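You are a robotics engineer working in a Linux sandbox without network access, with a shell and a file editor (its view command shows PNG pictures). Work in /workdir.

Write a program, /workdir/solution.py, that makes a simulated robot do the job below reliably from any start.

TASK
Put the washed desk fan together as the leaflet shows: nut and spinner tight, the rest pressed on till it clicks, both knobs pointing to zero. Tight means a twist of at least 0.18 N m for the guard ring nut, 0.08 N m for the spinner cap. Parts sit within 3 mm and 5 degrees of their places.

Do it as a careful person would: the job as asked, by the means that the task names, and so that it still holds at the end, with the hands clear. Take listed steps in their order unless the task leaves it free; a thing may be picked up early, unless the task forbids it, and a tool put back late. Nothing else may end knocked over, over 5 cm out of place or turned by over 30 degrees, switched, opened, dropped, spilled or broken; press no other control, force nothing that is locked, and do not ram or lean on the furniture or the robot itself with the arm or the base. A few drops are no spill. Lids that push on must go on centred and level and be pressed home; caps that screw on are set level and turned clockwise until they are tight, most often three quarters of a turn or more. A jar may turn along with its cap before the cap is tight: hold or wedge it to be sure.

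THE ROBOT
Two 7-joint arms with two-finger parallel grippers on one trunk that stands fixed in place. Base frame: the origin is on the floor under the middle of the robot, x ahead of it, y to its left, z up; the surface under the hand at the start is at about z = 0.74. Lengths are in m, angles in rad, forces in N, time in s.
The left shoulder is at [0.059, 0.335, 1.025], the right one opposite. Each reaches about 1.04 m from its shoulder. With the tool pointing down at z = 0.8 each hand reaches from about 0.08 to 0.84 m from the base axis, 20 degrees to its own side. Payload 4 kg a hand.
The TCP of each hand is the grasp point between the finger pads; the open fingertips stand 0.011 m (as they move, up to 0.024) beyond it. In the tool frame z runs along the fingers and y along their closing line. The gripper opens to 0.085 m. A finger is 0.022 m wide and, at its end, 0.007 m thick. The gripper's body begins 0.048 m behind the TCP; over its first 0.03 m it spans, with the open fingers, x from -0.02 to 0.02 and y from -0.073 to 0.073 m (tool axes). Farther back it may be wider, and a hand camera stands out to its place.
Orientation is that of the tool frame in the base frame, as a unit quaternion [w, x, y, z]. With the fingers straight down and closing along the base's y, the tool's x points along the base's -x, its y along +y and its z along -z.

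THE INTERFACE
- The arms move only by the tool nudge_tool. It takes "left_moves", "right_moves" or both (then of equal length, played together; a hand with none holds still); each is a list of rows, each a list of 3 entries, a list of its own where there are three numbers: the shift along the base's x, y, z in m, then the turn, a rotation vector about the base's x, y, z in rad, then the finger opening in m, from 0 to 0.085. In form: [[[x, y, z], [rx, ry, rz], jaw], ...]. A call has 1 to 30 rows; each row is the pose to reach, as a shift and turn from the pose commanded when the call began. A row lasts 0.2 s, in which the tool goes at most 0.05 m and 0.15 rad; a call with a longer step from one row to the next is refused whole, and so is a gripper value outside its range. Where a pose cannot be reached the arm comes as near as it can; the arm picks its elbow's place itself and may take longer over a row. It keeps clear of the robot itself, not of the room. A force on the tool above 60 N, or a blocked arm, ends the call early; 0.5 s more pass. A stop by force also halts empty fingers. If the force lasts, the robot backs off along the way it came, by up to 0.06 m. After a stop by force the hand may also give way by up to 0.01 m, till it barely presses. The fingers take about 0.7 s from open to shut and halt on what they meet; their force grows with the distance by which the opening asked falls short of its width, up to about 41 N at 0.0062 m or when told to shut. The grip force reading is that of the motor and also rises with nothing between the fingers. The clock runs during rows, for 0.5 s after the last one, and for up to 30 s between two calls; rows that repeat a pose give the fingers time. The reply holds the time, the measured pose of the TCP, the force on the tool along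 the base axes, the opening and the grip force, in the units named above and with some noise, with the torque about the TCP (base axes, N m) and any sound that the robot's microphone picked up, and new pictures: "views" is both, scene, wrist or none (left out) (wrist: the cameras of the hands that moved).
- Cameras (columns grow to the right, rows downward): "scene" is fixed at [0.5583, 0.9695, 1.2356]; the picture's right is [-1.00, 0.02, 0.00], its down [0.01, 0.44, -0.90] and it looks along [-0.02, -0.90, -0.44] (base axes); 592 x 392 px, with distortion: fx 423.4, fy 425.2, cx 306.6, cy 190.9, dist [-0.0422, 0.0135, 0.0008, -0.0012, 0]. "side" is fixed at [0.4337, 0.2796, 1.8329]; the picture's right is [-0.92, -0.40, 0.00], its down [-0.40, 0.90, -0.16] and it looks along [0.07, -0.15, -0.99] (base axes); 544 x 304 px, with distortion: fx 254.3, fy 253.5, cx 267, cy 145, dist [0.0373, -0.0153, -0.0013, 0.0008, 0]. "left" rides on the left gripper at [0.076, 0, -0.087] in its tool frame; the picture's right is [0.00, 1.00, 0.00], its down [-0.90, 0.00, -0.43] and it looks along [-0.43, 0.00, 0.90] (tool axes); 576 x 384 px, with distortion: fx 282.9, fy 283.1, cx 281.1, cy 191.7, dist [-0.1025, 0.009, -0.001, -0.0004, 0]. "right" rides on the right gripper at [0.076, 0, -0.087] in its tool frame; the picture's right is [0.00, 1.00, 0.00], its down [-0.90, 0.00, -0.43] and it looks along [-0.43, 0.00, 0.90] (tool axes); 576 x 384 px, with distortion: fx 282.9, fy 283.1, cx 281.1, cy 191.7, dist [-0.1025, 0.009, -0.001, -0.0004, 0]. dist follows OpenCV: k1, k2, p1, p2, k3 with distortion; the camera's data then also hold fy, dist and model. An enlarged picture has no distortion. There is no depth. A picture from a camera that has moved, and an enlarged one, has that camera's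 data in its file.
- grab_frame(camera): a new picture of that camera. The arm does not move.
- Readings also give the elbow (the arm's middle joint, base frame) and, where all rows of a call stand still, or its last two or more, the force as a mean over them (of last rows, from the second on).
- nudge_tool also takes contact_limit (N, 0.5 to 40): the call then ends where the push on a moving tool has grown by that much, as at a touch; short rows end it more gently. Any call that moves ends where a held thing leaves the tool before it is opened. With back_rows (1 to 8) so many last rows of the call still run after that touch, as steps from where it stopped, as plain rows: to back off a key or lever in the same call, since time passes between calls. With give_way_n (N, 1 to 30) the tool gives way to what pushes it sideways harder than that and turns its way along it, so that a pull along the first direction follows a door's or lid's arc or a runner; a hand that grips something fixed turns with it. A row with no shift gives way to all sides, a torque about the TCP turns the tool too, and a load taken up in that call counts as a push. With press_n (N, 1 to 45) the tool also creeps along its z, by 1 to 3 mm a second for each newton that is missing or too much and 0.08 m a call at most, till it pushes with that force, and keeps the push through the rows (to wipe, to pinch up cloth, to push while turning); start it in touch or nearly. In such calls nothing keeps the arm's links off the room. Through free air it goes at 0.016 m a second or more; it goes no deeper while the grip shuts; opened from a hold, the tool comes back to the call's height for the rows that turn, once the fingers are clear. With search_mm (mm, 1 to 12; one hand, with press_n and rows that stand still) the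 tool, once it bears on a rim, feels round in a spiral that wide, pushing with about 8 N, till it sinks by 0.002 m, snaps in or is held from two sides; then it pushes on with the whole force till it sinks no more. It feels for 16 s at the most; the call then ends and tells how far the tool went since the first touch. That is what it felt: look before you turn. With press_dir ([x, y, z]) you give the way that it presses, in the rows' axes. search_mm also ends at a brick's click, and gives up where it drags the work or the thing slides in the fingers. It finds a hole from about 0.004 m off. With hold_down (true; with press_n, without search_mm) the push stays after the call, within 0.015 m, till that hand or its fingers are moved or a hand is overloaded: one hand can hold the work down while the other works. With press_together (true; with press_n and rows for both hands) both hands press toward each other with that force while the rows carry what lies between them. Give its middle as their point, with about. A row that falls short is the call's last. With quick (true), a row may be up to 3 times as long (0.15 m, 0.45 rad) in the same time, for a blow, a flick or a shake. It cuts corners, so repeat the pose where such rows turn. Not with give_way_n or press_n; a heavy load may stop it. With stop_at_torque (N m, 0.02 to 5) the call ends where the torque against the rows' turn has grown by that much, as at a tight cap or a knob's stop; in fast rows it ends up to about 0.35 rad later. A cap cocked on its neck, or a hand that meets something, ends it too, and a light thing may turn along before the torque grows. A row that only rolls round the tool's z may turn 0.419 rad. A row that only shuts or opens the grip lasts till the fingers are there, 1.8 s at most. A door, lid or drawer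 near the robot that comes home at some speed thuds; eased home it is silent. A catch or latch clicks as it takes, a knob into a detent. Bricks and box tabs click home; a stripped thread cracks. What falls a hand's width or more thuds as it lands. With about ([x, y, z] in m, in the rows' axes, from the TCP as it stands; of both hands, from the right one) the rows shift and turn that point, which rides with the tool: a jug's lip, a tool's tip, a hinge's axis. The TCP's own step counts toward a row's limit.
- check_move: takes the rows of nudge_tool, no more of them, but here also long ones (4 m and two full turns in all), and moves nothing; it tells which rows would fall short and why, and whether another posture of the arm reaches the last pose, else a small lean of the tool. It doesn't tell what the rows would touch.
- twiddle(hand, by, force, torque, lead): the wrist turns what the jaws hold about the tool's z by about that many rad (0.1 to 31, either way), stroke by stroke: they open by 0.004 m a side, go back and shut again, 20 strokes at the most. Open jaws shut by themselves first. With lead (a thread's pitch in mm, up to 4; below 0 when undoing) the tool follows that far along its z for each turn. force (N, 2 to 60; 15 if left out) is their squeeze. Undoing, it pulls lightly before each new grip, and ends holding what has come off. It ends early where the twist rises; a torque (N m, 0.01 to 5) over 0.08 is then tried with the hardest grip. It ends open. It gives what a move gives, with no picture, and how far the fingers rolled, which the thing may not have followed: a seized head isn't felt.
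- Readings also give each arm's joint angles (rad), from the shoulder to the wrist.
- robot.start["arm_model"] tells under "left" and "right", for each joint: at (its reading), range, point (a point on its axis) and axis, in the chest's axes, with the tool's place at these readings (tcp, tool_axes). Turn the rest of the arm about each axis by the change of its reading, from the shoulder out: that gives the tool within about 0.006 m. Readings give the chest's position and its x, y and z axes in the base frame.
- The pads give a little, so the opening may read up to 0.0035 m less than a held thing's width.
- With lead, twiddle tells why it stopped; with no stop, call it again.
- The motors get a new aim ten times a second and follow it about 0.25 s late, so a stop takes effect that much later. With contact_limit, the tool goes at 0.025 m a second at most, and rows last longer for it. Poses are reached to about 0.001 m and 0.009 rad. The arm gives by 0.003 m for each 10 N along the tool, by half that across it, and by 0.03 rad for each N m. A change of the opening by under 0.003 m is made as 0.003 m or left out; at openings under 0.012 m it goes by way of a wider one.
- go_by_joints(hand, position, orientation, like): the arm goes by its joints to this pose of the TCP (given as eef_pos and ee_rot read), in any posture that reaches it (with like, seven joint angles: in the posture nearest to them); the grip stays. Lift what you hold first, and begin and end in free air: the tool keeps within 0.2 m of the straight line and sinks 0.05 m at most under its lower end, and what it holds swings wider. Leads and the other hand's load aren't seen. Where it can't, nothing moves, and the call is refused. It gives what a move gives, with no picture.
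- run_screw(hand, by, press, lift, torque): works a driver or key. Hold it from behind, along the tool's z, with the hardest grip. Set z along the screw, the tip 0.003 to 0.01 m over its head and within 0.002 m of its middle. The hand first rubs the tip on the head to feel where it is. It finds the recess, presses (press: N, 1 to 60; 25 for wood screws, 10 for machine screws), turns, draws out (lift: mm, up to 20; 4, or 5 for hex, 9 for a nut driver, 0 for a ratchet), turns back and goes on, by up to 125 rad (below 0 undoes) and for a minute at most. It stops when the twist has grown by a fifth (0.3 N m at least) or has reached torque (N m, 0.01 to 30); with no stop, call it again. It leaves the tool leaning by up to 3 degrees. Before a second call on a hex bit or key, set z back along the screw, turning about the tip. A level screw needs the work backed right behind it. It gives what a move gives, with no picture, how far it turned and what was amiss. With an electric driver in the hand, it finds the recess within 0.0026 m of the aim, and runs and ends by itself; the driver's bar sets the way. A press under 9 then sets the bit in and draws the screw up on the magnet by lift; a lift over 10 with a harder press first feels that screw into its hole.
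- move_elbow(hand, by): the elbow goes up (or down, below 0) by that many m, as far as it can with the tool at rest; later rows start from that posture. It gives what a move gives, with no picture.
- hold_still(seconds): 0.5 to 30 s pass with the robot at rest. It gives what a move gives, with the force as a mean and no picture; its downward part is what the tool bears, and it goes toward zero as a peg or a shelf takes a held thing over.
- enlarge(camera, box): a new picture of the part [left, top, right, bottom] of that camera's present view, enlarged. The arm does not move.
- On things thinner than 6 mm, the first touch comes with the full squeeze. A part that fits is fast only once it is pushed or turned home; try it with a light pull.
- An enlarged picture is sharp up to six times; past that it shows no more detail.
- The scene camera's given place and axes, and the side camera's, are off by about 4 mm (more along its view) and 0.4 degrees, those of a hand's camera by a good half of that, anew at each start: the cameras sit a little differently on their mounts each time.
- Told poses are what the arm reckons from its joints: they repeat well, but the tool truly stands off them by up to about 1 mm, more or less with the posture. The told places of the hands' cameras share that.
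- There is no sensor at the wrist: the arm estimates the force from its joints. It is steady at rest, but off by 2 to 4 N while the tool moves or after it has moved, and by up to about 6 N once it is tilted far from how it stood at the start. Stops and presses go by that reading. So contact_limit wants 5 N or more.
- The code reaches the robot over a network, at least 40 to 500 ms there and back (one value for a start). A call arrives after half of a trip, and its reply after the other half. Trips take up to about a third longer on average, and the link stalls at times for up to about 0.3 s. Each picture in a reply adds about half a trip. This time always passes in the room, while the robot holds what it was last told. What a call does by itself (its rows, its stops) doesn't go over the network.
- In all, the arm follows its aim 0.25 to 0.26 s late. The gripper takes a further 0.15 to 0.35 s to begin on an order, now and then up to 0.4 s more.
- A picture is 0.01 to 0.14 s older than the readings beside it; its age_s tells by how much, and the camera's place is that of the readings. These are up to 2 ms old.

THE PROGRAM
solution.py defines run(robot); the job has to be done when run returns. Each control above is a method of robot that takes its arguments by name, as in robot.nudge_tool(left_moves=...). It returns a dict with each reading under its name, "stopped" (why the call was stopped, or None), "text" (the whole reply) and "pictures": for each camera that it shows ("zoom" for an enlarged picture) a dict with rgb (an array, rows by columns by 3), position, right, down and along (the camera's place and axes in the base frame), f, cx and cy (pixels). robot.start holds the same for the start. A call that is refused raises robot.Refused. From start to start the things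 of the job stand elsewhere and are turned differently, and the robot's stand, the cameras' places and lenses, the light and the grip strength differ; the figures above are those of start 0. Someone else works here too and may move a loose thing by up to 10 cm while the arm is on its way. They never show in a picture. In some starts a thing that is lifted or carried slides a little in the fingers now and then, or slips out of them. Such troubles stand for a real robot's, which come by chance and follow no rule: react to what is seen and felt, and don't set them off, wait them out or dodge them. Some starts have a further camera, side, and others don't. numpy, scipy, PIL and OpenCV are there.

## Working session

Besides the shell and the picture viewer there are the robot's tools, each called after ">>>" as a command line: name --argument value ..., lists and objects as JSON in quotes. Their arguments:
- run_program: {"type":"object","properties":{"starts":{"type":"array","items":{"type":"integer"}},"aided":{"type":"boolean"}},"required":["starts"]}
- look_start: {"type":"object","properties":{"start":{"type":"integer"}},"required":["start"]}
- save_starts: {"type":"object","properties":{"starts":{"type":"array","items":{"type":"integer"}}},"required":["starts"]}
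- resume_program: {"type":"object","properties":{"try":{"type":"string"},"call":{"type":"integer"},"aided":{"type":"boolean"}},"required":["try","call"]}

Start 0 reads:
time_s: 0.0
left_eef_pos: [0.4094, 0.2094, 1.0891]
left_ee_rot: [0.0, 0.0, 1.0, 0.0]
left_force: [0.0, 0.0, 0.0]
left_wrist_torque: [0.0, 0.0, 0.0]
left_finger_gap: 0.0851
left_grasp_force: 0.2
left_joint angles: [-0.19, 0.185, -0.632, 1.553, 0.11, 1.44, 2.695]
left_elbow: [0.1311, 0.35, 1.4391]
right_eef_pos: [0.4446, -0.1163, 1.0402]
right_ee_rot: [-0.001, 0.0, 1.0, 0.0]
right_force: [0.0, 0.0, 0.0]
right_wrist_torque: [0.0, 0.0, 0.0]
right_finger_gap: 0.0851
right_grasp_force: 0.2
right_joint angles: [0.106, 0.384, -0.581, 1.466, 0.211, 1.354, 2.44]
right_elbow: [0.2149, -0.3198, 1.4161]
chest position: [-0.0, -0.0, 1.0249]
chest axes: [[1.0, 0.0, 0.0], [0.0, 1.0, 0.0], [0.0, 0.0, 1.0]]
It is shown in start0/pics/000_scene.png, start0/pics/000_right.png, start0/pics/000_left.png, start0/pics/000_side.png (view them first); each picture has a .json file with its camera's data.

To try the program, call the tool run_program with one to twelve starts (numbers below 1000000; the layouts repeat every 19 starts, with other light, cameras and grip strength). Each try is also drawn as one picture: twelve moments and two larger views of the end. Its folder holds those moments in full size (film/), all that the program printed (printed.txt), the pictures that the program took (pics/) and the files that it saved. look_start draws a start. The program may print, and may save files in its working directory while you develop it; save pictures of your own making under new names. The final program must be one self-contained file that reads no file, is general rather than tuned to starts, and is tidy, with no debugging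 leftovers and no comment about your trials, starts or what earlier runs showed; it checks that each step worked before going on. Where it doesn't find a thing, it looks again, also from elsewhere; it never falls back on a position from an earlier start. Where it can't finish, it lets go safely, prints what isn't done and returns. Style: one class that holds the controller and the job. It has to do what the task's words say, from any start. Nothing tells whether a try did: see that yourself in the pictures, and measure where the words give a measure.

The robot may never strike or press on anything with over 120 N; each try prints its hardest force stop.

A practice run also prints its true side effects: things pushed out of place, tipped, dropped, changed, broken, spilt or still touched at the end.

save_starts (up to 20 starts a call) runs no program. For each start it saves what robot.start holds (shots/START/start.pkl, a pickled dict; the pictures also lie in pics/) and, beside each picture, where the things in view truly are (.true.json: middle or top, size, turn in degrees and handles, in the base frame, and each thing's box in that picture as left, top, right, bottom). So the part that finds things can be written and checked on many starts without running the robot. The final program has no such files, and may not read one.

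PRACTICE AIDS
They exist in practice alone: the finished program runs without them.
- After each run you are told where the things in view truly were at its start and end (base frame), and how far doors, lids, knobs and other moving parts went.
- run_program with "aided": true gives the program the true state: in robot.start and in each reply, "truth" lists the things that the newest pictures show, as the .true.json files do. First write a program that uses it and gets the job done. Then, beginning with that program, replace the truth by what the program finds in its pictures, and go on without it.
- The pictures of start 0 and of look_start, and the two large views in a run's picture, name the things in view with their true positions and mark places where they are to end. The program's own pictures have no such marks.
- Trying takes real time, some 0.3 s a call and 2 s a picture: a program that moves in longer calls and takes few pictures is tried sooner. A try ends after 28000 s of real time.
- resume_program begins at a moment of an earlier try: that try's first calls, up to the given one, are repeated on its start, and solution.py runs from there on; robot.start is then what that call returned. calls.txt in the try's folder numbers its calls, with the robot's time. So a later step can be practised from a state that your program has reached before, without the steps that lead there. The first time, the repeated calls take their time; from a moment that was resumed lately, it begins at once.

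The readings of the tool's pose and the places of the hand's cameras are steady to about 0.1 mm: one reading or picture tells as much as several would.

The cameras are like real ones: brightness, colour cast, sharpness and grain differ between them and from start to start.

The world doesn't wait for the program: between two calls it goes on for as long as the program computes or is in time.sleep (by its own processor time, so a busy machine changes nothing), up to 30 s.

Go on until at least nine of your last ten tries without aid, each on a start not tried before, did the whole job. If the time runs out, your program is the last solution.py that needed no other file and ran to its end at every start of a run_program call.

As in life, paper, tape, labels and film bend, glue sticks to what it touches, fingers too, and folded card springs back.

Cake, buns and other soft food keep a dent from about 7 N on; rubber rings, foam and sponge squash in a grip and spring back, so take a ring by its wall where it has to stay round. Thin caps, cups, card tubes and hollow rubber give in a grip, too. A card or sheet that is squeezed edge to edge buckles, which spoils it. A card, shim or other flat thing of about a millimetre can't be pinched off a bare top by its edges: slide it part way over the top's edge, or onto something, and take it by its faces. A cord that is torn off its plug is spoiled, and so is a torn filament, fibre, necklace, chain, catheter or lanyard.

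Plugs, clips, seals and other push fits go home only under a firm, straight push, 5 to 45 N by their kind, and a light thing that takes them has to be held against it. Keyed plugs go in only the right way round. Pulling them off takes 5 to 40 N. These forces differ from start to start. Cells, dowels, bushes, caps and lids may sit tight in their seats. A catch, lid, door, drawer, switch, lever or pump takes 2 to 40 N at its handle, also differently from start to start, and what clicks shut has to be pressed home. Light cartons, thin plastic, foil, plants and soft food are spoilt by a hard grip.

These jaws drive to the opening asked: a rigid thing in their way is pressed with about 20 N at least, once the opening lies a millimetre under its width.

```bash
cd /workdir; ls -laR . | head -60; cat start0/pics/*.json | head -150; nproc; free -g; python3 -V
```

```text
.:
total 16
drwxr-xr-x  4 agent agent 4096 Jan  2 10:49 .
drwxr-xr-x 22 root  root  4096 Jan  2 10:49 ..
drwxr-xr-x  2 agent agent 4096 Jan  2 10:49 pics
drwxr-xr-x  3 agent agent 4096 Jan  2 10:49 start0

./pics:
total 8
drwxr-xr-x 2 agent agent 4096 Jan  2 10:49 .
drwxr-xr-x 4 agent agent 4096 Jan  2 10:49 ..

./start0:
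total 12
drwxr-xr-x 3 agent agent 4096 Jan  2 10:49 .
drwxr-xr-x 4 agent agent 4096 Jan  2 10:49 ..
drwxr-xr-x 2 agent agent 4096 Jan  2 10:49 pics

./start0/pics:
total 1304
drwxr-xr-x 2 agent agent   4096 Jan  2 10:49 .
drwxr-xr-x 3 agent agent   4096 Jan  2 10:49 ..
-rw-r--r-- 1 agent agent    270 Jan  1  1970 000_left.json
-rw-r--r-- 1 agent agent 334479 Jan  1  1970 000_left.png
-rw-r--r-- 1 agent agent    274 Jan  1  1970 000_right.json
-rw-r--r-- 1 agent agent 328089 Jan  1  1970 000_right.png
-rw-r--r-- 1 agent agent    274 Jan  1  1970 000_scene.json
-rw-r--r-- 1 agent agent 375963 Jan  1  1970 000_scene.png
-rw-r--r-- 1 agent agent    277 Jan  1  1970 000_side.json
-rw-r--r-- 1 agent agent 264461 Jan  1  1970 000_side.png
{"position": [0.3339, 0.2095, 1.1766], "right": [0.0, 1.0, 0.0004], "down": [0.9024, -0.0003, 0.4309], "along": [0.4309, 0.0004, -0.9024], "f": 282.9, "cx": 281.1, "cy": 191.7, "fy": 283.1, "dist": [-0.1025, 0.009, -0.001, -0.0004, 0], "model": "radial", "age_s": 0.129}{"position": [0.3697, -0.1148, 1.1268], "right": [-0.0007, 1.0, 0.0013], "down": [0.9029, 0.0001, 0.4298], "along": [0.4298, 0.0014, -0.9029], "f": 282.9, "cx": 281.1, "cy": 191.7, "fy": 283.1, "dist": [-0.1025, 0.009, -0.001, -0.0004, 0], "model": "radial", "age_s": 0.114}{"position": [0.5583, 0.9695, 1.2356], "right": [-0.9997, 0.0248, 0.0], "down": [0.011, 0.4439, -0.896], "along": [-0.0222, -0.8957, -0.444], "f": 423.4, "cx": 306.6, "cy": 190.9, "fy": 425.2, "dist": [-0.0422, 0.0135, 0.0008, -0.0012, 0], "model": "radial", "age_s": 0.126}{"position": [0.4337, 0.2796, 1.8329], "right": [-0.9161, -0.401, 0.0], "down": [-0.3957, 0.9039, -0.1624], "along": [0.0651, -0.1487, -0.9867], "f": 254.3, "cx": 267.0, "cy": 145.0, "fy": 253.5, "dist": [0.0373, -0.0153, -0.0013, 0.0008, 0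], "model": "radial", "age_s": 0.112}2
               total        used        free      shared  buff/cache   available
Mem:               3           0           3           0           0           3
Swap:              0           0           0
Python 3.13.15
```

View /workdir/start0/pics/000_scene.png

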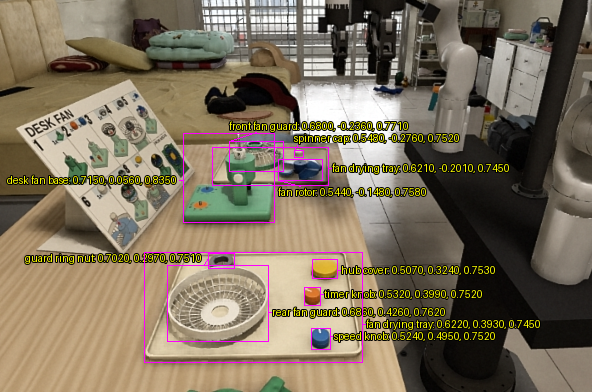

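View /workdir/start0/pics/000_right.png

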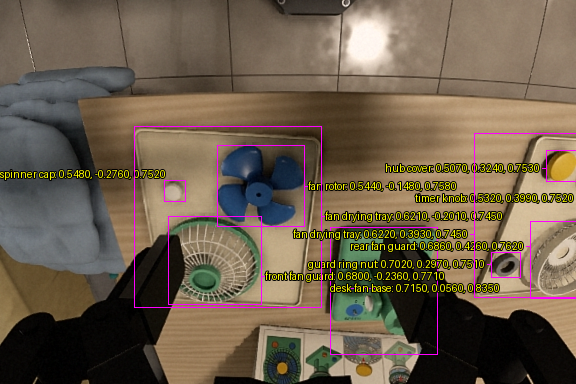

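View /workdir/start0/pics/000_left.png

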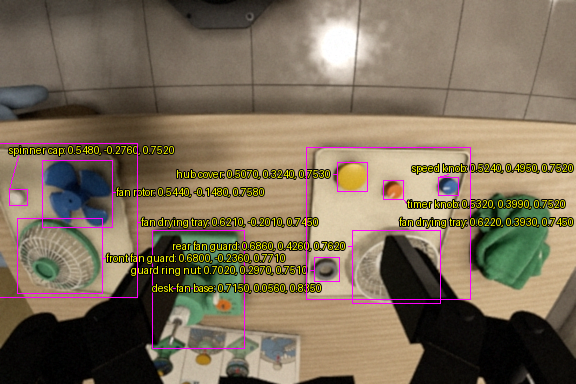

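View /workdir/start0/pics/000_side.png

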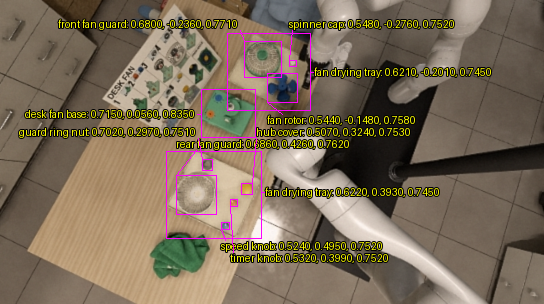

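>>> save_starts --starts '[0,1,2,3,4,5,6,7,8,9,10,11,12,13,14,15,16,17,18]'

```text
shots/0: start.pkl, pics/000_scene.true.json, pics/000_right.true.json, pics/000_left.true.json, pics/000_side.true.json
shots/1: start.pkl, pics/000_scene.true.json, pics/000_right.true.json, pics/000_left.true.json, pics/000_side.true.json
shots/2: start.pkl, pics/000_scene.true.json, pics/000_right.true.json, pics/000_left.true.json, pics/000_side.true.json
shots/3: start.pkl, pics/000_scene.true.json, pics/000_right.true.json, pics/000_left.true.json, pics/000_side.true.json
shots/4: start.pkl, pics/000_scene.true.json, pics/000_right.true.json, pics/000_left.true.json, pics/000_side.true.json
shots/5: start.pkl, pics/000_scene.true.json, pics/000_right.true.json, pics/000_left.true.json, pics/000_side.true.json
shots/6: start.pkl, pics/000_scene.true.json, pics/000_right.true.json, pics/000_left.true.json, pics/000_side.true.json
shots/7: start.pkl, pics/000_scene.true.json, pics/000_right.true.json, pics/000_left.true.json, pics/000_side.true.json
shots/8: start.pkl, pics/000_scene.true.json, pics/000_right.true.json, pics/000_left.true.json, pics/000_side.true.json
shots/9: start.pkl, pics/000_scene.true.json, pics/000_right.true.json, pics/000_left.true.json, pics/000_side.true.json
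shots/10: start.pkl, pics/000_scene.true.json, pics/000_right.true.json, pics/000_left.true.json, pics/000_side.true.json
shots/11: start.pkl, pics/000_scene.true.json, pics/000_right.true.json, pics/000_left.true.json, pics/000_side.true.json
shots/12: start.pkl, pics/000_scene.true.json, pics/000_right.true.json, pics/000_left.true.json, pics/000_side.true.json
shots/13: start.pkl, pics/000_scene.true.json, pics/000_right.true.json, pics/000_left.true.json, pics/000_side.true.json
shots/14: start.pkl, pics/000_scene.true.json, pics/000_right.true.json, pics/000_left.true.json, pics/000_side.true.json
shots/15: start.pkl, pics/000_scene.true.json, pics/000_right.true.json, pics/000_left.true.json, pics/000_side.true.json
shots/16: start.pkl, pics/000_scene.true.json, pics/000_right.true.json, pics/000_left.true.json, pics/000_side.true.json
shots/17: start.pkl, pics/000_scene.true.json, pics/000_right.true.json, pics/000_left.true.json, pics/000_side.true.json
shots/18: start.pkl, pics/000_scene.true.json, pics/000_right.true.json, pics/000_left.true.json, pics/000_side.true.json
```

```bash
cd /workdir; ls -R shots | head -40; cat shots/0/pics/*scene.true.json 2>/dev/null || find shots/0 -name '*.true.json'
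```

```text
shots:
0
1
10
11
12
13
14
15
16
17
18
2
3
4
5
6
7
8
9

shots/0:
pics
start.pkl

shots/0/pics:
000_left.json
000_left.png
000_left.true.json
000_right.json
000_right.png
000_right.true.json
000_scene.json
000_scene.png
000_scene.true.json
000_side.json
000_side.png
000_side.true.json

shots/1:
{"time_s": 0.0, "things": [{"name": "desk fan base", "centre": [0.715, 0.056, 0.835], "size": [0.155, 0.2, 0.19], "yaw": 89.0, "tilt": 0, "foot_top_z": [0.74, 0.93], "box": [183, 133, 274, 222]}, {"name": "rear fan guard", "centre": [0.686, 0.426, 0.762], "size": [0.16, 0.16, 0.036], "yaw": 179.0, "tilt": 0, "foot_top_z": [0.744, 0.78], "box": [167, 265, 268, 341]}, {"name": "fan rotor", "centre": [0.544, -0.148, 0.758], "size": [0.13, 0.13, 0.028], "yaw": -164.0, "tilt": 0, "foot_top_z": [0.744, 0.772], "box": [278, 159, 322, 180]}, {"name": "speed knob", "centre": [0.524, 0.495, 0.752], "size": [0.028, 0.028, 0.017], "yaw": -175.0, "tilt": 0, "foot_top_z": [0.744, 0.761], "box": [311, 328, 330, 349]}, {"name": "timer knob", "centre": [0.532, 0.399, 0.752], "size": [0.028, 0.028, 0.017], "yaw": -126.0, "tilt": 0, "foot_top_z": [0.744, 0.761], "box": [304, 287, 320, 305]}, {"name": "guard ring nut", "centre": [0.702, 0.297, 0.751], "size": [0.046, 0.046, 0.014], "yaw": -143.0, "tilt": 0, "foot_top_z": [0.744, 0.758], "box": [208, 253, 234, 268]}, {"name": "spinner cap", "centre": [0.548, -0.276, 0.752], "size": [0.028, 0.028, 0.016], "yaw": -27.0, "tilt": 0, "foot_top_z": [0.744, 0.76], "box": [294, 150, 303, 157]}, {"name": "front fan guard", "centre": [0.68, -0.236, 0.771], "size": [0.168, 0.168, 0.055], "yaw": -94.0, "tilt": 0, "foot_top_z": [0.744, 0.799], "box": [229, 141, 283, 171]}, {"name": "hub cover", "centre": [0.507, 0.324, 0.753], "size": [0.048, 0.048, 0.018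], "yaw": -91.0, "tilt": 0, "foot_top_z": [0.744, 0.762], "box": [312, 259, 337, 278]}, {"name": "fan drying tray", "centre": [0.621, -0.201, 0.745], "size": [0.26, 0.32, 0.011], "yaw": -94.0, "tilt": 0, "foot_top_z": [0.74, 0.751], "box": [212, 147, 328, 185]}, {"name": "fan drying tray", "centre": [0.622, 0.393, 0.745], "size": [0.26, 0.32, 0.011], "yaw": -91.0, "tilt": 0, "foot_top_z": [0.74, 0.751], "box": [144, 252, 362, 362]}]}
```

```bash
cd /workdir; cat > show.py <<'E'
import pickle,json,glob,numpy as np
from PIL import Image
s=pickle.load(open('shots/0/start.pkl','rb'))
for k,v in s.items():
    if k=='pictures':
        for c,p in v.items(): print(c,{a:(b if a!='rgb' else b.shape) for a,b in p.items()})
    else: print(k,':',v)
for i in range(19):
    th={}
    for f in glob.glob(f'shots/{i}/pics/*.true.json'):
        for t in json.load(open(f))['things']:
            th[(t['name'],tuple(t['centre']))]=t
    print('---',i)
    for k in sorted(th): t=th[k]; print('  ',t['name'],t['centre'],t['size'],t['yaw'],t['tilt'],t['foot_top_z'], {a:b for a,b in t.items() if a not in('name','centre','size','yaw','tilt','foot_top_z','box')})
E
python3 show.py
```

```text
stopped : None
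text : time_s: 0.0
left_eef_pos: [0.4094, 0.2094, 1.0891]
left_ee_rot: [0.0, 0.0, 1.0, 0.0]
left_force: [0.0, 0.0, 0.0]
left_wrist_torque: [0.0, 0.0, 0.0]
left_finger_gap: 0.0851
left_grasp_force: 0.2
left_joint angles: [-0.19, 0.185, -0.632, 1.553, 0.11, 1.44, 2.695]
left_elbow: [0.1311, 0.35, 1.4391]
right_eef_pos: [0.4446, -0.1163, 1.0402]
right_ee_rot: [-0.001, 0.0, 1.0, 0.0]
right_force: [0.0, 0.0, 0.0]
right_wrist_torque: [0.0, 0.0, 0.0]
right_finger_gap: 0.0851
right_grasp_force: 0.2
right_joint angles: [0.106, 0.384, -0.581, 1.466, 0.211, 1.354, 2.44]
right_elbow: [0.2149, -0.3198, 1.4161]
chest position: [-0.0, -0.0, 1.0249]
chest axes: [[1.0, 0.0, 0.0], [0.0, 1.0, 0.0], [0.0, 0.0, 1.0]]
time_s : 0.0
left_eef_pos : [0.4094, 0.2094, 1.0891]
left_ee_rot : [0.0, 0.0, 1.0, 0.0]
left_force : [0.0, 0.0, 0.0]
left_wrist_torque : [0.0, 0.0, 0.0]
left_finger_gap : 0.0851
left_grasp_force : 0.2
left_joint angles : [-0.19, 0.185, -0.632, 1.553, 0.11, 1.44, 2.695]
left_elbow : [0.1311, 0.35, 1.4391]
right_eef_pos : [0.4446, -0.1163, 1.0402]
right_ee_rot : [-0.001, 0.0, 1.0, 0.0]
right_force : [0.0, 0.0, 0.0]
right_wrist_torque : [0.0, 0.0, 0.0]
right_finger_gap : 0.0851
right_grasp_force : 0.2
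right_joint angles : [0.106, 0.384, -0.581, 1.466, 0.211, 1.354, 2.44]
right_elbow : [0.2149, -0.3198, 1.4161]
chest position : [-0.0, -0.0, 1.0249]
chest axes : [[1.0, 0.0, 0.0], [0.0, 1.0, 0.0], [0.0, 0.0, 1.0]]
scene {'position': array([0.5583, 0.9695, 1.2356]), 'right': array([-0.9997,  0.0248,  0.    ]), 'down': array([ 0.011 ,  0.4439, -0.896 ]), 'along': array([-0.0222, -0.8957, -0.444 ]), 'f': 423.4, 'cx': 306.6, 'cy': 190.9, 'fy': 425.2, 'dist': array([-0.0422,  0.0135,  0.0008, -0.0012,  0.    ]), 'model': 'radial', 'age_s': 0.126, 'rgb': (392, 592, 3)}
right {'position': array([ 0.3697, -0.1148,  1.1268]), 'right': array([-7.0e-04,  1.0e+00,  1.3e-03]), 'down': array([9.029e-01, 1.000e-04, 4.298e-01]), 'along': array([ 0.4298,  0.0014, -0.9029]), 'f': 282.9, 'cx': 281.1, 'cy': 191.7, 'fy': 283.1, 'dist': array([-0.1025,  0.009 , -0.001 , -0.0004,  0.    ]), 'model': 'radial', 'age_s': 0.114, 'rgb': (384, 576, 3)}
left {'position': array([0.3339, 0.2095, 1.1766]), 'right': array([0.e+00, 1.e+00, 4.e-04]), 'down': array([ 9.024e-01, -3.000e-04,  4.309e-01]), 'along': array([ 4.309e-01,  4.000e-04, -9.024e-01]), 'f': 282.9, 'cx': 281.1, 'cy': 191.7, 'fy': 283.1, 'dist': array([-0.1025,  0.009 , -0.001 , -0.0004,  0.    ]), 'model': 'radial', 'age_s': 0.129, 'rgb': (384, 576, 3)}
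side {'position': array([0.4337, 0.2796, 1.8329]), 'right': array([-0.9161, -0.401 ,  0.    ]), 'down': array([-0.3957,  0.9039, -0.1624]), 'along': array([ 0.0651, -0.1487, -0.9867]), 'f': 254.3, 'cx': 267.0, 'cy': 145.0, 'fy': 253.5, 'dist': array([ 0.0373, -0.0153, -0.0013,  0.0008,  0.    ]), 'model': 'radial', 'age_s': 0.112, 'rgb': (304, 544, 3)}
arm_model : {'left': {'at': [-0.18972, 0.18535, -0.63163, 1.55299, 0.10996, 1.4392, 2.69392], 'range': [[-3.05433, 3.05433], [-2.19911, 2.19911], [-3.05433, 3.05433], [0.03491, 2.53073], [-3.05433, 3.05433], [-2.04204, 2.04204], [-3.05433, 3.05433]], 'point': [[0.06, 0.33, -0.1284], [0.059, 0.3353, 0.0], [0.0959, 0.3489, 0.2068], [0.1313, 0.3504, 0.4142], [0.3148, 0.2551, 0.3876], [0.4094, 0.2095, 0.3737], [0.4093, 0.2093, 0.2062]], 'axis': [[0.0, 0.0, -1.0], [-0.1886, 0.9821, 0.0], [0.181, 0.0348, 0.9829], [0.4177, 0.902, -0.1088], [0.8934, -0.4296, -0.1313], [0.4333, 0.9012, 0.0], [-0.0001, 0.0, -1.0]], 'slides': [False, False, False, False, False, False, False], 'tcp': [0.4093, 0.2093, 0.0642], 'tool_axes': [[-1.0, 0.0005, 0.0001], [0.0005, 1.0, 0.0], [-0.0001, 0.0, -1.0]]}, 'right': {'at': [0.10734, 0.38485, -0.58189, 1.46677, 0.21171, 1.35385, 2.44049], 'range': [[-3.05433, 3.05433], [-2.19911, 2.19911], [-3.05433, 3.05433], [0.03491, 2.53073], [-3.05433, 3.05433], [-2.04204, 2.04204], [-3.05433, 3.05433]], 'point': [[0.06, -0.33, -0.1284], [0.0606, -0.3353, 0.0], [0.1398, -0.3332, 0.195], [0.2145, -0.3198, 0.3913], [0.3662, -0.1835, 0.3477], [0.4451, -0.1166, 0.3248], [0.4448, -0.1164, 0.1574]], 'axis': [[0.0, 0.0, 1.0], [-0.1071, 0.9942, 0.0], [-0.3732, -0.0402, -0.9269], [-0.596, 0.776, 0.2063], [-0.7459, -0.6302, 0.2157], [-0.6452, 0.764, 0.0011], [0.001, -0.0006, 1.0]], 'slides': [False, False, False, False, False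, False, False], 'tcp': [0.4446, -0.1163, 0.0153], 'tool_axes': [[-1.0, -0.0002, 0.001], [-0.0002, 1.0, 0.0006], [-0.001, 0.0006, -1.0]]}}
--- 0
   desk fan base [0.715, 0.056, 0.835] [0.155, 0.2, 0.19] 89.0 0 [0.74, 0.93] {}
   fan drying tray [0.621, -0.201, 0.745] [0.26, 0.32, 0.011] -94.0 0 [0.74, 0.751] {}
   fan drying tray [0.622, 0.393, 0.745] [0.26, 0.32, 0.011] -91.0 0 [0.74, 0.751] {}
   fan rotor [0.544, -0.148, 0.758] [0.13, 0.13, 0.028] -164.0 0 [0.744, 0.772] {}
   front fan guard [0.68, -0.236, 0.771] [0.168, 0.168, 0.055] -94.0 0 [0.744, 0.799] {}
   guard ring nut [0.702, 0.297, 0.751] [0.046, 0.046, 0.014] -143.0 0 [0.744, 0.758] {}
   hub cover [0.507, 0.324, 0.753] [0.048, 0.048, 0.018] -91.0 0 [0.744, 0.762] {}
   rear fan guard [0.686, 0.426, 0.762] [0.16, 0.16, 0.036] 179.0 0 [0.744, 0.78] {}
   speed knob [0.524, 0.495, 0.752] [0.028, 0.028, 0.017] -175.0 0 [0.744, 0.761] {}
   spinner cap [0.548, -0.276, 0.752] [0.028, 0.028, 0.016] -27.0 0 [0.744, 0.76] {}
   timer knob [0.532, 0.399, 0.752] [0.028, 0.028, 0.017] -126.0 0 [0.744, 0.761] {}
--- 1
   desk fan base [0.543, 0.161, 0.835] [0.155, 0.2, 0.19] -168.0 0 [0.74, 0.93] {}
   desk fan leaflet [0.866, 0.241, 0.873] [0.42, 0.193, 0.265] -91.0 0 [0.74, 1.005] {}
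   fan drying tray [0.522, 0.43, 0.745] [0.26, 0.32, 0.011] -90.0 0 [0.74, 0.751] {}
   fan drying tray [0.526, -0.131, 0.745] [0.26, 0.32, 0.011] -86.0 0 [0.74, 0.751] {}
   fan rotor [0.443, -0.09, 0.758] [0.13, 0.13, 0.028] -156.0 0 [0.744, 0.772] {}
   front fan guard [0.589, -0.157, 0.771] [0.168, 0.168, 0.055] -86.0 0 [0.744, 0.799] {}Traceback (most recent call last):
  File "/workdir/show.py", line 14, in <module>
    for k in sorted(th): t=th[k]; print('  ',t['name'],t['centre'],t['size'],t['yaw'],t['tilt'],t['foot_top_z'], {a:b for a,b in t.items() if a not in('name','centre','size','yaw','tilt','foot_top_z','box')})
                                                                   ~^^^^^^^^
KeyError: 'size'
```

```bash
cd /workdir; cat > show.py <<'E'
import pickle,json,glob,numpy as np
for i in range(19):
    th={}
    for f in glob.glob(f'shots/{i}/pics/*.true.json'):
        for t in json.load(open(f))['things']:
            th[(t['name'],tuple(t.get('centre',[])))]=t
    s=pickle.load(open(f'shots/{i}/start.pkl','rb'))
    print('---',i,list(s['pictures']),s['left_eef_pos'],s['right_eef_pos'],s['chest position'], s['pictures']['scene']['position'])
    for k in sorted(th):
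        t=th[k]; print('  ',t['name'],t.get('centre'),t.get('size') if i<3 else '',t.get('yaw'),t.get('tilt'),t.get('foot_top_z'), {a:b for a,b in t.items() if a not in('name','centre','size','yaw','tilt','foot_top_z','box')})
E
python3 show.py
```

```text
--- 0 ['scene', 'right', 'left', 'side'] [0.4094, 0.2094, 1.0891] [0.4446, -0.1163, 1.0402] [-0.0, -0.0, 1.0249] [0.5583 0.9695 1.2356]
   desk fan base [0.715, 0.056, 0.835] [0.155, 0.2, 0.19] 89.0 0 [0.74, 0.93] {}
   fan drying tray [0.621, -0.201, 0.745] [0.26, 0.32, 0.011] -94.0 0 [0.74, 0.751] {}
   fan drying tray [0.622, 0.393, 0.745] [0.26, 0.32, 0.011] -91.0 0 [0.74, 0.751] {}
   fan rotor [0.544, -0.148, 0.758] [0.13, 0.13, 0.028] -164.0 0 [0.744, 0.772] {}
   front fan guard [0.68, -0.236, 0.771] [0.168, 0.168, 0.055] -94.0 0 [0.744, 0.799] {}
   guard ring nut [0.702, 0.297, 0.751] [0.046, 0.046, 0.014] -143.0 0 [0.744, 0.758] {}
   hub cover [0.507, 0.324, 0.753] [0.048, 0.048, 0.018] -91.0 0 [0.744, 0.762] {}
   rear fan guard [0.686, 0.426, 0.762] [0.16, 0.16, 0.036] 179.0 0 [0.744, 0.78] {}
   speed knob [0.524, 0.495, 0.752] [0.028, 0.028, 0.017] -175.0 0 [0.744, 0.761] {}
   spinner cap [0.548, -0.276, 0.752] [0.028, 0.028, 0.016] -27.0 0 [0.744, 0.76] {}
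   timer knob [0.532, 0.399, 0.752] [0.028, 0.028, 0.017] -126.0 0 [0.744, 0.761] {}
--- 1 ['scene', 'right', 'left', 'side'] [0.5525, 0.3988, 1.022] [0.3753, -0.0244, 1.0793] [0.0, -0.0001, 1.0247] [0.0245 0.8903 1.3038]
   desk fan base [0.543, 0.161, 0.835] [0.155, 0.2, 0.19] -168.0 0 [0.74, 0.93] {}
   desk fan leaflet [0.866, 0.241, 0.873] [0.42, 0.193, 0.265] -91.0 0 [0.74, 1.005] {}
   fan drying tray [0.522, 0.43, 0.745] [0.26, 0.32, 0.011] -90.0 0 [0.74, 0.751] {}
   fan drying tray [0.526, -0.131, 0.745] [0.26, 0.32, 0.011] -86.0 0 [0.74, 0.751] {}
   fan rotor [0.443, -0.09, 0.758] [0.13, 0.13, 0.028] -156.0 0 [0.744, 0.772] {}
   front fan guard [0.589, -0.157, 0.771] [0.168, 0.168, 0.055] -86.0 0 [0.744, 0.799] {}
   green toddler t-shirt [0.55, 0.719, 0.762] None None None None {'corners': [[0.495, 0.613, 0.75], [0.641, 0.718, 0.766], [0.567, 0.827, 0.748], [0.443, 0.701, 0.753]], 'top_z': 0.801, 'own_corners': [[0.596, 0.663, 0.756], [0.564, 0.666, 0.741], [0.579, 0.723, 0.741], [0.446, 0.666, 0.741]], 'lies_open': 0.23, 'neck': [0.534, 0.754, 0.744]}
   guard ring nut [0.553, 0.333, 0.751] [0.046, 0.046, 0.014] -89.0 0 [0.744, 0.758] {}
   hub cover [0.389, 0.515, 0.753] [0.048, 0.048, 0.018] 94.0 0 [0.744, 0.762] {}
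   rear fan guard [0.585, 0.463, 0.762] [0.16, 0.16, 0.036] 180.0 0 [0.744, 0.78] {}
   speed knob [0.467, 0.539, 0.752] [0.028, 0.028, 0.017] -16.0 0 [0.744, 0.761] {}
   spinner cap [0.417, -0.229, 0.752] [0.028, 0.028, 0.016] 51.0 0 [0.744, 0.76] {}
   timer knob [0.425, 0.357, 0.752] [0.028, 0.028, 0.017] -171.0 0 [0.744, 0.761] {}
--- 2 ['scene', 'right', 'left', 'side'] [0.4443, 0.3131, 1.0377] [0.434, -0.1512, 1.0964] [0.0, 0.0001, 1.0249] [0.2078 0.9871 1.0946]
   desk fan base [0.725, 0.142, 0.835] [0.155, 0.2, 0.19] -111.0 0 [0.74, 0.93] {}
   fan drying tray [0.663, -0.167, 0.745] [0.26, 0.32, 0.011] -90.0 0 [0.74, 0.751] {}
   fan drying tray [0.673, 0.431, 0.745] [0.26, 0.32, 0.011] -88.0 0 [0.74, 0.751] {}
   fan rotor [0.583, -0.118, 0.758] [0.13, 0.13, 0.028] -160.0 0 [0.744, 0.772] {}
   front fan guard [0.724, -0.198, 0.771] [0.168, 0.168, 0.055] -90.0 0 [0.744, 0.799] {}
   guard ring nut [0.75, 0.332, 0.751] [0.046, 0.046, 0.014] -60.0 0 [0.744, 0.758] {}
   hub cover [0.539, 0.321, 0.753] [0.048, 0.048, 0.018] 97.0 0 [0.744, 0.762] {}
   rear fan guard [0.735, 0.466, 0.762] [0.16, 0.16, 0.036] -178.0 0 [0.744, 0.78] {}
   speed knob [0.608, 0.498, 0.752] [0.028, 0.028, 0.017] -80.0 0 [0.744, 0.761] {}
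   spinner cap [0.552, -0.27, 0.752] [0.028, 0.028, 0.016] 116.0 0 [0.744, 0.76] {}
   timer knob [0.614, 0.35, 0.752] [0.028, 0.028, 0.017] -11.0 0 [0.744, 0.761] {}
--- 3 ['scene', 'right', 'left', 'side'] [0.4325, 0.156, 1.0662] [0.4842, -0.2473, 1.043] [0.0001, -0.0001, 1.0249] [0.0547 0.7077 1.2338]
   desk fan base [0.673, 0.01, 0.835]  103.0 0 [0.74, 0.93] {}
   fan drying tray [0.616, -0.301, 0.745]  -100.0 0 [0.74, 0.751] {}
   fan drying tray [0.623, 0.261, 0.745]  -91.0 0 [0.74, 0.751] {}
   fan rotor [0.545, -0.24, 0.758]  -170.0 0 [0.744, 0.772] {}
   front fan guard [0.671, -0.342, 0.771]  -100.0 0 [0.744, 0.799] {}
   guard ring nut [0.577, 0.187, 0.751]  -91.0 0 [0.744, 0.758] {}
   hub cover [0.507, 0.193, 0.753]  -91.0 0 [0.744, 0.762] {}
   rear fan guard [0.687, 0.293, 0.762]  179.0 0 [0.744, 0.78] {}
   speed knob [0.491, 0.247, 0.752]  87.0 0 [0.744, 0.761] {}
   spinner cap [0.527, -0.387, 0.752]  139.0 0 [0.744, 0.76] {}
   timer knob [0.687, 0.158, 0.752]  155.0 0 [0.744, 0.761] {}
--- 4 ['scene', 'right', 'left', 'side'] [0.4111, 0.2045, 1.0861] [0.4312, -0.1598, 1.0736] [-0.0, -0.0002, 1.0249] [ 0.4721 -1.2073  1.3329]
   desk fan base [0.604, 0.082, 0.835]  -89.0 0 [0.74, 0.93] {}
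   fan drying tray [0.572, 0.386, 0.745]  -88.0 0 [0.74, 0.751] {}
   fan drying tray [0.582, -0.204, 0.745]  -92.0 0 [0.74, 0.751] {}
   fan rotor [0.503, -0.154, 0.758]  -162.0 0 [0.744, 0.772] {}
   front fan guard [0.642, -0.237, 0.771]  -92.0 0 [0.744, 0.799] {}
   guard ring nut [0.529, 0.31, 0.751]  -88.0 0 [0.744, 0.758] {}
   hub cover [0.509, 0.484, 0.753]  105.0 0 [0.744, 0.762] {}
   rear fan guard [0.633, 0.421, 0.762]  -178.0 0 [0.744, 0.78] {}
   speed knob [0.438, 0.372, 0.752]  -2.0 0 [0.744, 0.761] {}
   spinner cap [0.473, -0.313, 0.752]  -108.0 0 [0.744, 0.76] {}
   timer knob [0.548, 0.215, 0.748]  87.0 0 [0.74, 0.757] {}
--- 5 ['scene', 'right', 'left', 'side'] [0.5316, 0.1157, 1.0175] [0.4902, -0.2349, 1.0652] [0.0001, 0.0001, 1.0248] [0.2637 0.9049 1.1115]
   desk fan base [0.588, -0.043, 0.835]  -84.0 0 [0.74, 0.93] {}
   desk fan leaflet [0.913, 0.011, 0.873]  -83.0 0 [0.74, 1.005] {}
   fan drying tray [0.572, 0.28, 0.745]  -90.0 0 [0.74, 0.751] {}
   fan drying tray [0.577, -0.277, 0.745]  -90.0 0 [0.74, 0.751] {}
   fan rotor [0.496, -0.23, 0.758]  -160.0 0 [0.744, 0.772] {}
   front fan guard [0.638, -0.308, 0.771]  -90.0 0 [0.744, 0.799] {}
   guard ring nut [0.554, 0.187, 0.751]  -137.0 0 [0.744, 0.758] {}
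   hub cover [0.457, 0.21, 0.753]  -90.0 0 [0.744, 0.762] {}
   rear fan guard [0.635, 0.313, 0.762]  180.0 0 [0.744, 0.78] {}
   speed knob [0.503, 0.375, 0.752]  -111.0 0 [0.744, 0.761] {}
   spinner cap [0.443, -0.389, 0.752]  -174.0 0 [0.744, 0.76] {}
   timer knob [0.671, 0.09, 0.748]  91.0 0 [0.74, 0.757] {}
--- 6 ['scene', 'right', 'left', 'side'] [0.5168, 0.3557, 1.0078] [0.4463, -0.1104, 1.1125] [-0.0001, 0.0001, 1.0247] [ 0.1821 -0.679   1.1799]
   desk fan base [0.586, 0.151, 0.835]  100.0 0 [0.74, 0.93] {}
   desk fan leaflet [0.864, 0.235, 0.873]  -79.0 0 [0.74, 1.005] {}
   fan drying tray [0.515, -0.143, 0.745]  -88.0 0 [0.74, 0.751] {}
   fan drying tray [0.527, 0.419, 0.745]  -89.0 0 [0.74, 0.751] {}
   fan rotor [0.434, -0.098, 0.758]  -158.0 0 [0.744, 0.772] {}
   front fan guard [0.577, -0.172, 0.771]  -88.0 0 [0.744, 0.799] {}
   green toddler t-shirt [0.55, 0.719, 0.762]  None None None {'corners': [[0.495, 0.613, 0.75], [0.641, 0.718, 0.766], [0.567, 0.827, 0.748], [0.443, 0.701, 0.753]], 'top_z': 0.801, 'own_corners': [[0.596, 0.663, 0.756], [0.564, 0.666, 0.741], [0.579, 0.723, 0.741], [0.446, 0.666, 0.741]], 'lies_open': 0.23, 'neck': [0.534, 0.754, 0.744]}
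   guard ring nut [0.483, 0.343, 0.751]  -89.0 0 [0.744, 0.758] {}
   hub cover [0.396, 0.34, 0.753]  -100.0 0 [0.744, 0.762] {}
   rear fan guard [0.59, 0.452, 0.762]  -179.0 0 [0.744, 0.78] {}
   speed knob [0.406, 0.523, 0.752]  -163.0 0 [0.744, 0.761] {}
   spinner cap [0.647, -0.033, 0.752]  -89.0 0 [0.744, 0.76] {}
   timer knob [0.567, 0.309, 0.752]  169.0 0 [0.744, 0.761] {}
--- 7 ['scene', 'right', 'left', 'side'] [0.4403, 0.1305, 1.0693] [0.4041, -0.2206, 1.1047] [0.0002, -0.0001, 1.0248] [-0.044  -1.1082  1.2778]
   desk fan base [0.646, -0.004, 0.835]  39.0 0 [0.74, 0.93] {}
   fan drying tray [0.575, 0.294, 0.745]  -89.0 0 [0.74, 0.751] {}
   fan drying tray [0.576, -0.297, 0.745]  -86.0 0 [0.74, 0.751] {}
   fan rotor [0.493, -0.255, 0.758]  -156.0 0 [0.744, 0.772] {}
   front fan guard [0.639, -0.324, 0.771]  -86.0 0 [0.744, 0.799] {}
   guard ring nut [0.531, 0.219, 0.751]  -89.0 0 [0.744, 0.758] {}
   hub cover [0.438, 0.291, 0.753]  94.0 0 [0.744, 0.762] {}
   rear fan guard [0.637, 0.351, 0.762]  177.0 0 [0.744, 0.78] {}
   speed knob [0.481, 0.396, 0.752]  -151.0 0 [0.744, 0.761] {}
   spinner cap [0.471, -0.374, 0.752]  -86.0 0 [0.744, 0.76] {}
   timer knob [0.599, 0.213, 0.752]  152.0 0 [0.744, 0.761] {}
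--- 8 ['scene', 'right', 'left', 'side'] [0.4004, 0.2256, 1.1065] [0.5132, -0.1795, 1.029] [-0.0001, -0.0, 1.0249] [0.3353 0.9176 1.2077]
   desk fan base [0.541, 0.031, 0.835]  -94.0 0 [0.74, 0.93] {}
   fan drying tray [0.522, 0.33, 0.745]  -90.0 0 [0.74, 0.751] {}
   fan drying tray [0.532, -0.232, 0.745]  -93.0 0 [0.74, 0.751] {}
   fan rotor [0.455, -0.18, 0.758]  -163.0 0 [0.744, 0.772] {}
   front fan guard [0.591, -0.267, 0.771]  -93.0 0 [0.744, 0.799] {}
   guard ring nut [0.593, 0.243, 0.751]  11.0 0 [0.744, 0.758] {}
   hub cover [0.414, 0.231, 0.753]  87.0 0 [0.744, 0.762] {}
   rear fan guard [0.558, 0.387, 0.762]  91.0 0 [0.744, 0.78] {}
   speed knob [0.41, 0.406, 0.752]  47.0 0 [0.744, 0.761] {}
   spinner cap [0.418, -0.296, 0.752]  -93.0 0 [0.744, 0.76] {}
   timer knob [0.509, 0.278, 0.752]  -85.0 0 [0.744, 0.761] {}
--- 9 ['scene', 'right', 'left', 'side'] [0.3732, 0.0411, 1.0379] [0.4743, -0.4042, 1.0454] [0.0, -0.0001, 1.0247] [0.3193 0.7829 1.308 ]
   desk fan base [0.515, -0.078, 0.835]  -73.0 0 [0.74, 0.93] {}
   fan drying tray [0.473, 0.236, 0.745]  -92.0 0 [0.74, 0.751] {}
   fan drying tray [0.475, -0.345, 0.745]  -91.0 0 [0.74, 0.751] {}
   fan rotor [0.396, -0.295, 0.758]  -161.0 0 [0.744, 0.772] {}
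   front fan guard [0.535, -0.378, 0.771]  -91.0 0 [0.744, 0.799] {}
   guard ring nut [0.465, 0.075, 0.747]  50.0 0 [0.74, 0.754] {}
   hub cover [0.349, 0.136, 0.753]  -178.0 0 [0.744, 0.762] {}
   rear fan guard [0.537, 0.267, 0.762]  178.0 0 [0.744, 0.78] {}
   speed knob [0.385, 0.314, 0.752]  -67.0 0 [0.744, 0.761] {}
   spinner cap [0.359, -0.454, 0.752]  -58.0 0 [0.744, 0.76] {}
   timer knob [0.561, 0.155, 0.752]  91.0 0 [0.744, 0.761] {}
--- 10 ['scene', 'right', 'left', 'side'] [0.4912, 0.2323, 1.0672] [0.5016, -0.2091, 1.052] [0.0, 0.0002, 1.0247] [ 0.1633 -0.7578  1.2009]
   desk fan base [0.601, 0.031, 0.835]  91.0 0 [0.74, 0.93] {}
   fan drying tray [0.568, 0.338, 0.745]  -92.0 0 [0.74, 0.751] {}
   fan drying tray [0.571, -0.259, 0.745]  -94.0 0 [0.74, 0.751] {}
   fan rotor [0.494, -0.207, 0.758]  -164.0 0 [0.744, 0.772] {}
   front fan guard [0.63, -0.294, 0.771]  -94.0 0 [0.744, 0.799] {}
   guard ring nut [0.53, 0.165, 0.747]  178.0 0 [0.74, 0.754] {}
   hub cover [0.45, 0.307, 0.753]  -9.0 0 [0.744, 0.762] {}
   rear fan guard [0.632, 0.368, 0.762]  178.0 0 [0.744, 0.78] {}
   speed knob [0.516, 0.418, 0.752]  -67.0 0 [0.744, 0.761] {}
   spinner cap [0.494, -0.35, 0.752]  -145.0 0 [0.744, 0.76] {}
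   timer knob [0.512, 0.25, 0.752]  73.0 0 [0.744, 0.761] {}
--- 11 ['scene', 'right', 'left', 'side'] [0.4537, 0.0712, 1.0564] [0.44, -0.3197, 1.0424] [0.0001, -0.0001, 1.0247] [ 0.1849 -0.9325  1.2043]
   desk fan base [0.586, -0.024, 0.835]  -90.0 0 [0.74, 0.93] {}
   fan drying tray [0.526, 0.221, 0.745]  -96.0 0 [0.74, 0.751] {}
   fan drying tray [0.537, -0.34, 0.745]  -112.0 0 [0.74, 0.751] {}
   fan rotor [0.481, -0.266, 0.758]  178.0 0 [0.744, 0.772] {}
   front fan guard [0.583, -0.391, 0.771]  -112.0 0 [0.744, 0.799] {}
   guard ring nut [0.603, 0.111, 0.751]  -26.0 0 [0.744, 0.758] {}
   hub cover [0.391, 0.129, 0.753]  -17.0 0 [0.744, 0.762] {}
   rear fan guard [0.592, 0.247, 0.762]  174.0 0 [0.744, 0.78] {}
   speed knob [0.389, 0.246, 0.752]  101.0 0 [0.744, 0.761] {}
   spinner cap [0.427, -0.397, 0.752]  155.0 0 [0.744, 0.76] {}
   timer knob [0.513, 0.133, 0.752]  139.0 0 [0.744, 0.761] {}
--- 12 ['scene', 'right', 'left', 'side'] [0.4926, 0.2308, 1.0547] [0.4252, -0.1746, 1.061] [0.0002, 0.0001, 1.0249] [ 0.1198 -0.7474  1.3101]
   desk fan base [0.581, 0.07, 0.835]  -108.0 0 [0.74, 0.93] {}
   fan drying tray [0.515, -0.212, 0.745]  -100.0 0 [0.74, 0.751] {}
   fan drying tray [0.522, 0.33, 0.745]  -90.0 0 [0.74, 0.751] {}
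   fan rotor [0.445, -0.151, 0.758]  -170.0 0 [0.744, 0.772] {}
   front fan guard [0.57, -0.253, 0.771]  -100.0 0 [0.744, 0.799] {}
   guard ring nut [0.638, 0.229, 0.751]  -87.0 0 [0.744, 0.758] {}
   hub cover [0.385, 0.313, 0.753]  144.0 0 [0.744, 0.762] {}
   rear fan guard [0.585, 0.363, 0.762]  -180.0 0 [0.744, 0.78] {}
   speed knob [0.418, 0.224, 0.752]  -104.0 0 [0.744, 0.761] {}
   spinner cap [0.395, -0.262, 0.752]  -100.0 0 [0.744, 0.76] {}
   timer knob [0.471, 0.254, 0.752]  147.0 0 [0.744, 0.761] {}
--- 13 ['scene', 'right', 'left', 'side'] [0.5125, 0.1805, 1.0305] [0.4955, -0.2223, 1.0367] [-0.0, -0.0001, 1.0249] [ 0.3886 -0.9623  1.1688]
   desk fan base [0.658, -0.016, 0.835]  -90.0 0 [0.74, 0.93] {}
   fan drying tray [0.622, 0.28, 0.745]  -90.0 0 [0.74, 0.751] {}
   fan drying tray [0.624, -0.298, 0.745]  -81.0 0 [0.74, 0.751] {}
   fan rotor [0.537, -0.263, 0.758]  -151.0 0 [0.744, 0.772] {}
   front fan guard [0.689, -0.319, 0.771]  -81.0 0 [0.744, 0.799] {}
   guard ring nut [0.622, 0.118, 0.747]  95.0 0 [0.74, 0.754] {}
   hub cover [0.507, 0.21, 0.753]  -90.0 0 [0.744, 0.762] {}
   rear fan guard [0.675, 0.326, 0.762]  -33.0 0 [0.744, 0.78] {}
   speed knob [0.51, 0.371, 0.752]  -114.0 0 [0.744, 0.761] {}
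   spinner cap [0.507, -0.405, 0.752]  156.0 0 [0.744, 0.76] {}
   timer knob [0.577, 0.179, 0.752]  -111.0 0 [0.744, 0.761] {}
--- 14 ['scene', 'right', 'left', 'side'] [0.4636, 0.2834, 1.0915] [0.4403, -0.1315, 1.0746] [-0.0002, 0.0001, 1.0248] [-0.0813 -0.9347  1.3414]
   desk fan base [0.657, 0.071, 0.835]  87.0 0 [0.74, 0.93] {}
   fan drying tray [0.622, -0.187, 0.745]  -100.0 0 [0.74, 0.751] {}
   fan drying tray [0.624, 0.39, 0.745]  -92.0 0 [0.74, 0.751] {}
   fan rotor [0.552, -0.126, 0.758]  -170.0 0 [0.744, 0.772] {}
   front fan guard [0.677, -0.229, 0.771]  -100.0 0 [0.744, 0.799] {}
   guard ring nut [0.552, 0.356, 0.751]  95.0 0 [0.744, 0.758] {}
   hub cover [0.488, 0.288, 0.753]  9.0 0 [0.744, 0.762] {}
   rear fan guard [0.688, 0.421, 0.762]  178.0 0 [0.744, 0.78] {}
   speed knob [0.512, 0.469, 0.752]  128.0 0 [0.744, 0.761] {}
   spinner cap [0.533, -0.268, 0.752]  -178.0 0 [0.744, 0.76] {}
   timer knob [0.558, 0.223, 0.748]  95.0 0 [0.74, 0.757] {}
--- 15 ['scene', 'right', 'left', 'side'] [0.5136, 0.2703, 1.0206] [0.4444, -0.1182, 1.0511] [0.0, 0.0002, 1.0248] [0.1336 0.8542 1.103 ]
   desk fan base [0.711, 0.096, 0.835]  170.0 0 [0.74, 0.93] {}
   fan drying tray [0.626, 0.36, 0.745]  -90.0 0 [0.74, 0.751] {}
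   fan drying tray [0.629, -0.175, 0.745]  -93.0 0 [0.74, 0.751] {}
   fan rotor [0.551, -0.123, 0.758]  -163.0 0 [0.744, 0.772] {}
   front fan guard [0.689, -0.209, 0.771]  -93.0 0 [0.744, 0.799] {}
   guard ring nut [0.531, 0.362, 0.751]  26.0 0 [0.744, 0.758] {}
   hub cover [0.512, 0.289, 0.753]  -90.0 0 [0.744, 0.762] {}
   rear fan guard [0.689, 0.393, 0.762]  -180.0 0 [0.744, 0.78] {}
   speed knob [0.557, 0.46, 0.752]  -102.0 0 [0.744, 0.761] {}
   spinner cap [0.516, -0.24, 0.752]  -93.0 0 [0.744, 0.76] {}
   timer knob [0.654, 0.253, 0.752]  154.0 0 [0.744, 0.761] {}
--- 16 ['scene', 'right', 'left', 'side'] [0.5002, 0.4496, 1.0427] [0.4547, -0.0685, 1.049] [0.0002, -0.0002, 1.0248] [0.2549 0.9885 1.2316]
   desk fan base [0.542, 0.13, 0.835]  91.0 0 [0.74, 0.93] {}
   desk fan leaflet [0.826, 0.238, 0.873]  -109.0 0 [0.74, 1.005] {}
   fan drying tray [0.462, -0.153, 0.745]  -86.0 0 [0.74, 0.751] {}
   fan drying tray [0.472, 0.434, 0.745]  -86.0 0 [0.74, 0.751] {}
   fan rotor [0.379, -0.11, 0.758]  -156.0 0 [0.744, 0.772] {}
   front fan guard [0.525, -0.18, 0.771]  -86.0 0 [0.744, 0.799] {}
   green toddler t-shirt [0.5, 0.719, 0.762]  None None None {'corners': [[0.445, 0.613, 0.75], [0.591, 0.718, 0.766], [0.517, 0.827, 0.748], [0.393, 0.701, 0.753]], 'top_z': 0.801, 'own_corners': [[0.546, 0.663, 0.756], [0.514, 0.666, 0.741], [0.529, 0.723, 0.741], [0.396, 0.666, 0.741]], 'lies_open': 0.23, 'neck': [0.484, 0.754, 0.744]}
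   guard ring nut [0.487, 0.258, 0.747]  -109.0 0 [0.74, 0.754] {}
   hub cover [0.362, 0.384, 0.753]  88.0 0 [0.744, 0.762] {}
   rear fan guard [0.533, 0.472, 0.762]  -176.0 0 [0.744, 0.78] {}
   speed knob [0.338, 0.469, 0.752]  -164.0 0 [0.744, 0.761] {}
   spinner cap [0.516, -0.065, 0.752]  -35.0 0 [0.744, 0.76] {}
   timer knob [0.507, 0.336, 0.752]  135.0 0 [0.744, 0.761] {}
--- 17 ['scene', 'right', 'left', 'side'] [0.4382, 0.1381, 1.1118] [0.4857, -0.2427, 1.0461] [-0.0001, -0.0001, 1.0248] [0.139  0.8073 1.2036]
   desk fan base [0.607, -0.022, 0.835]  -88.0 0 [0.74, 0.93] {}
   fan drying tray [0.572, 0.296, 0.745]  -92.0 0 [0.74, 0.751] {}
   fan drying tray [0.574, -0.314, 0.745]  -96.0 0 [0.74, 0.751] {}
   fan rotor [0.5, -0.257, 0.758]  -166.0 0 [0.744, 0.772] {}
   front fan guard [0.632, -0.352, 0.771]  -96.0 0 [0.744, 0.799] {}
   guard ring nut [0.574, 0.204, 0.751]  -89.0 0 [0.744, 0.758] {}
   hub cover [0.454, 0.318, 0.753]  -98.0 0 [0.744, 0.762] {}
   rear fan guard [0.637, 0.326, 0.762]  178.0 0 [0.744, 0.78] {}
   speed knob [0.464, 0.384, 0.752]  -166.0 0 [0.744, 0.761] {}
   spinner cap [0.449, -0.407, 0.752]  -20.0 0 [0.744, 0.76] {}
   timer knob [0.634, 0.125, 0.748]  -166.0 0 [0.74, 0.757] {}
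--- 18 ['scene', 'right', 'left', 'side'] [0.4023, 0.2224, 1.1043] [0.4349, -0.1498, 1.1016] [0.0002, -0.0001, 1.0248] [ 0.2277 -0.7445  1.2507]
   desk fan base [0.701, 0.132, 0.835]  -105.0 0 [0.74, 0.93] {}
   fan drying tray [0.638, -0.181, 0.745]  -102.0 0 [0.74, 0.751] {}
   fan rotor [0.57, -0.118, 0.758]  -172.0 0 [0.744, 0.772] {}
   front fan guard [0.691, -0.225, 0.771]  -102.0 0 [0.744, 0.799] {}
   guard ring nut [0.536, 0.395, 0.751]  -98.0 0 [0.744, 0.758] {}
   hub cover [0.507, 0.31, 0.753]  -90.0 0 [0.744, 0.762] {}
   rear fan guard [0.685, 0.383, 0.762]  150.0 0 [0.744, 0.78] {}
   speed knob [0.532, 0.455, 0.752]  -65.0 0 [0.744, 0.761] {}
   spinner cap [0.49, -0.254, 0.752]  88.0 0 [0.744, 0.76] {}
   timer knob [0.542, 0.218, 0.748]  170.0 0 [0.74, 0.757] {}
```

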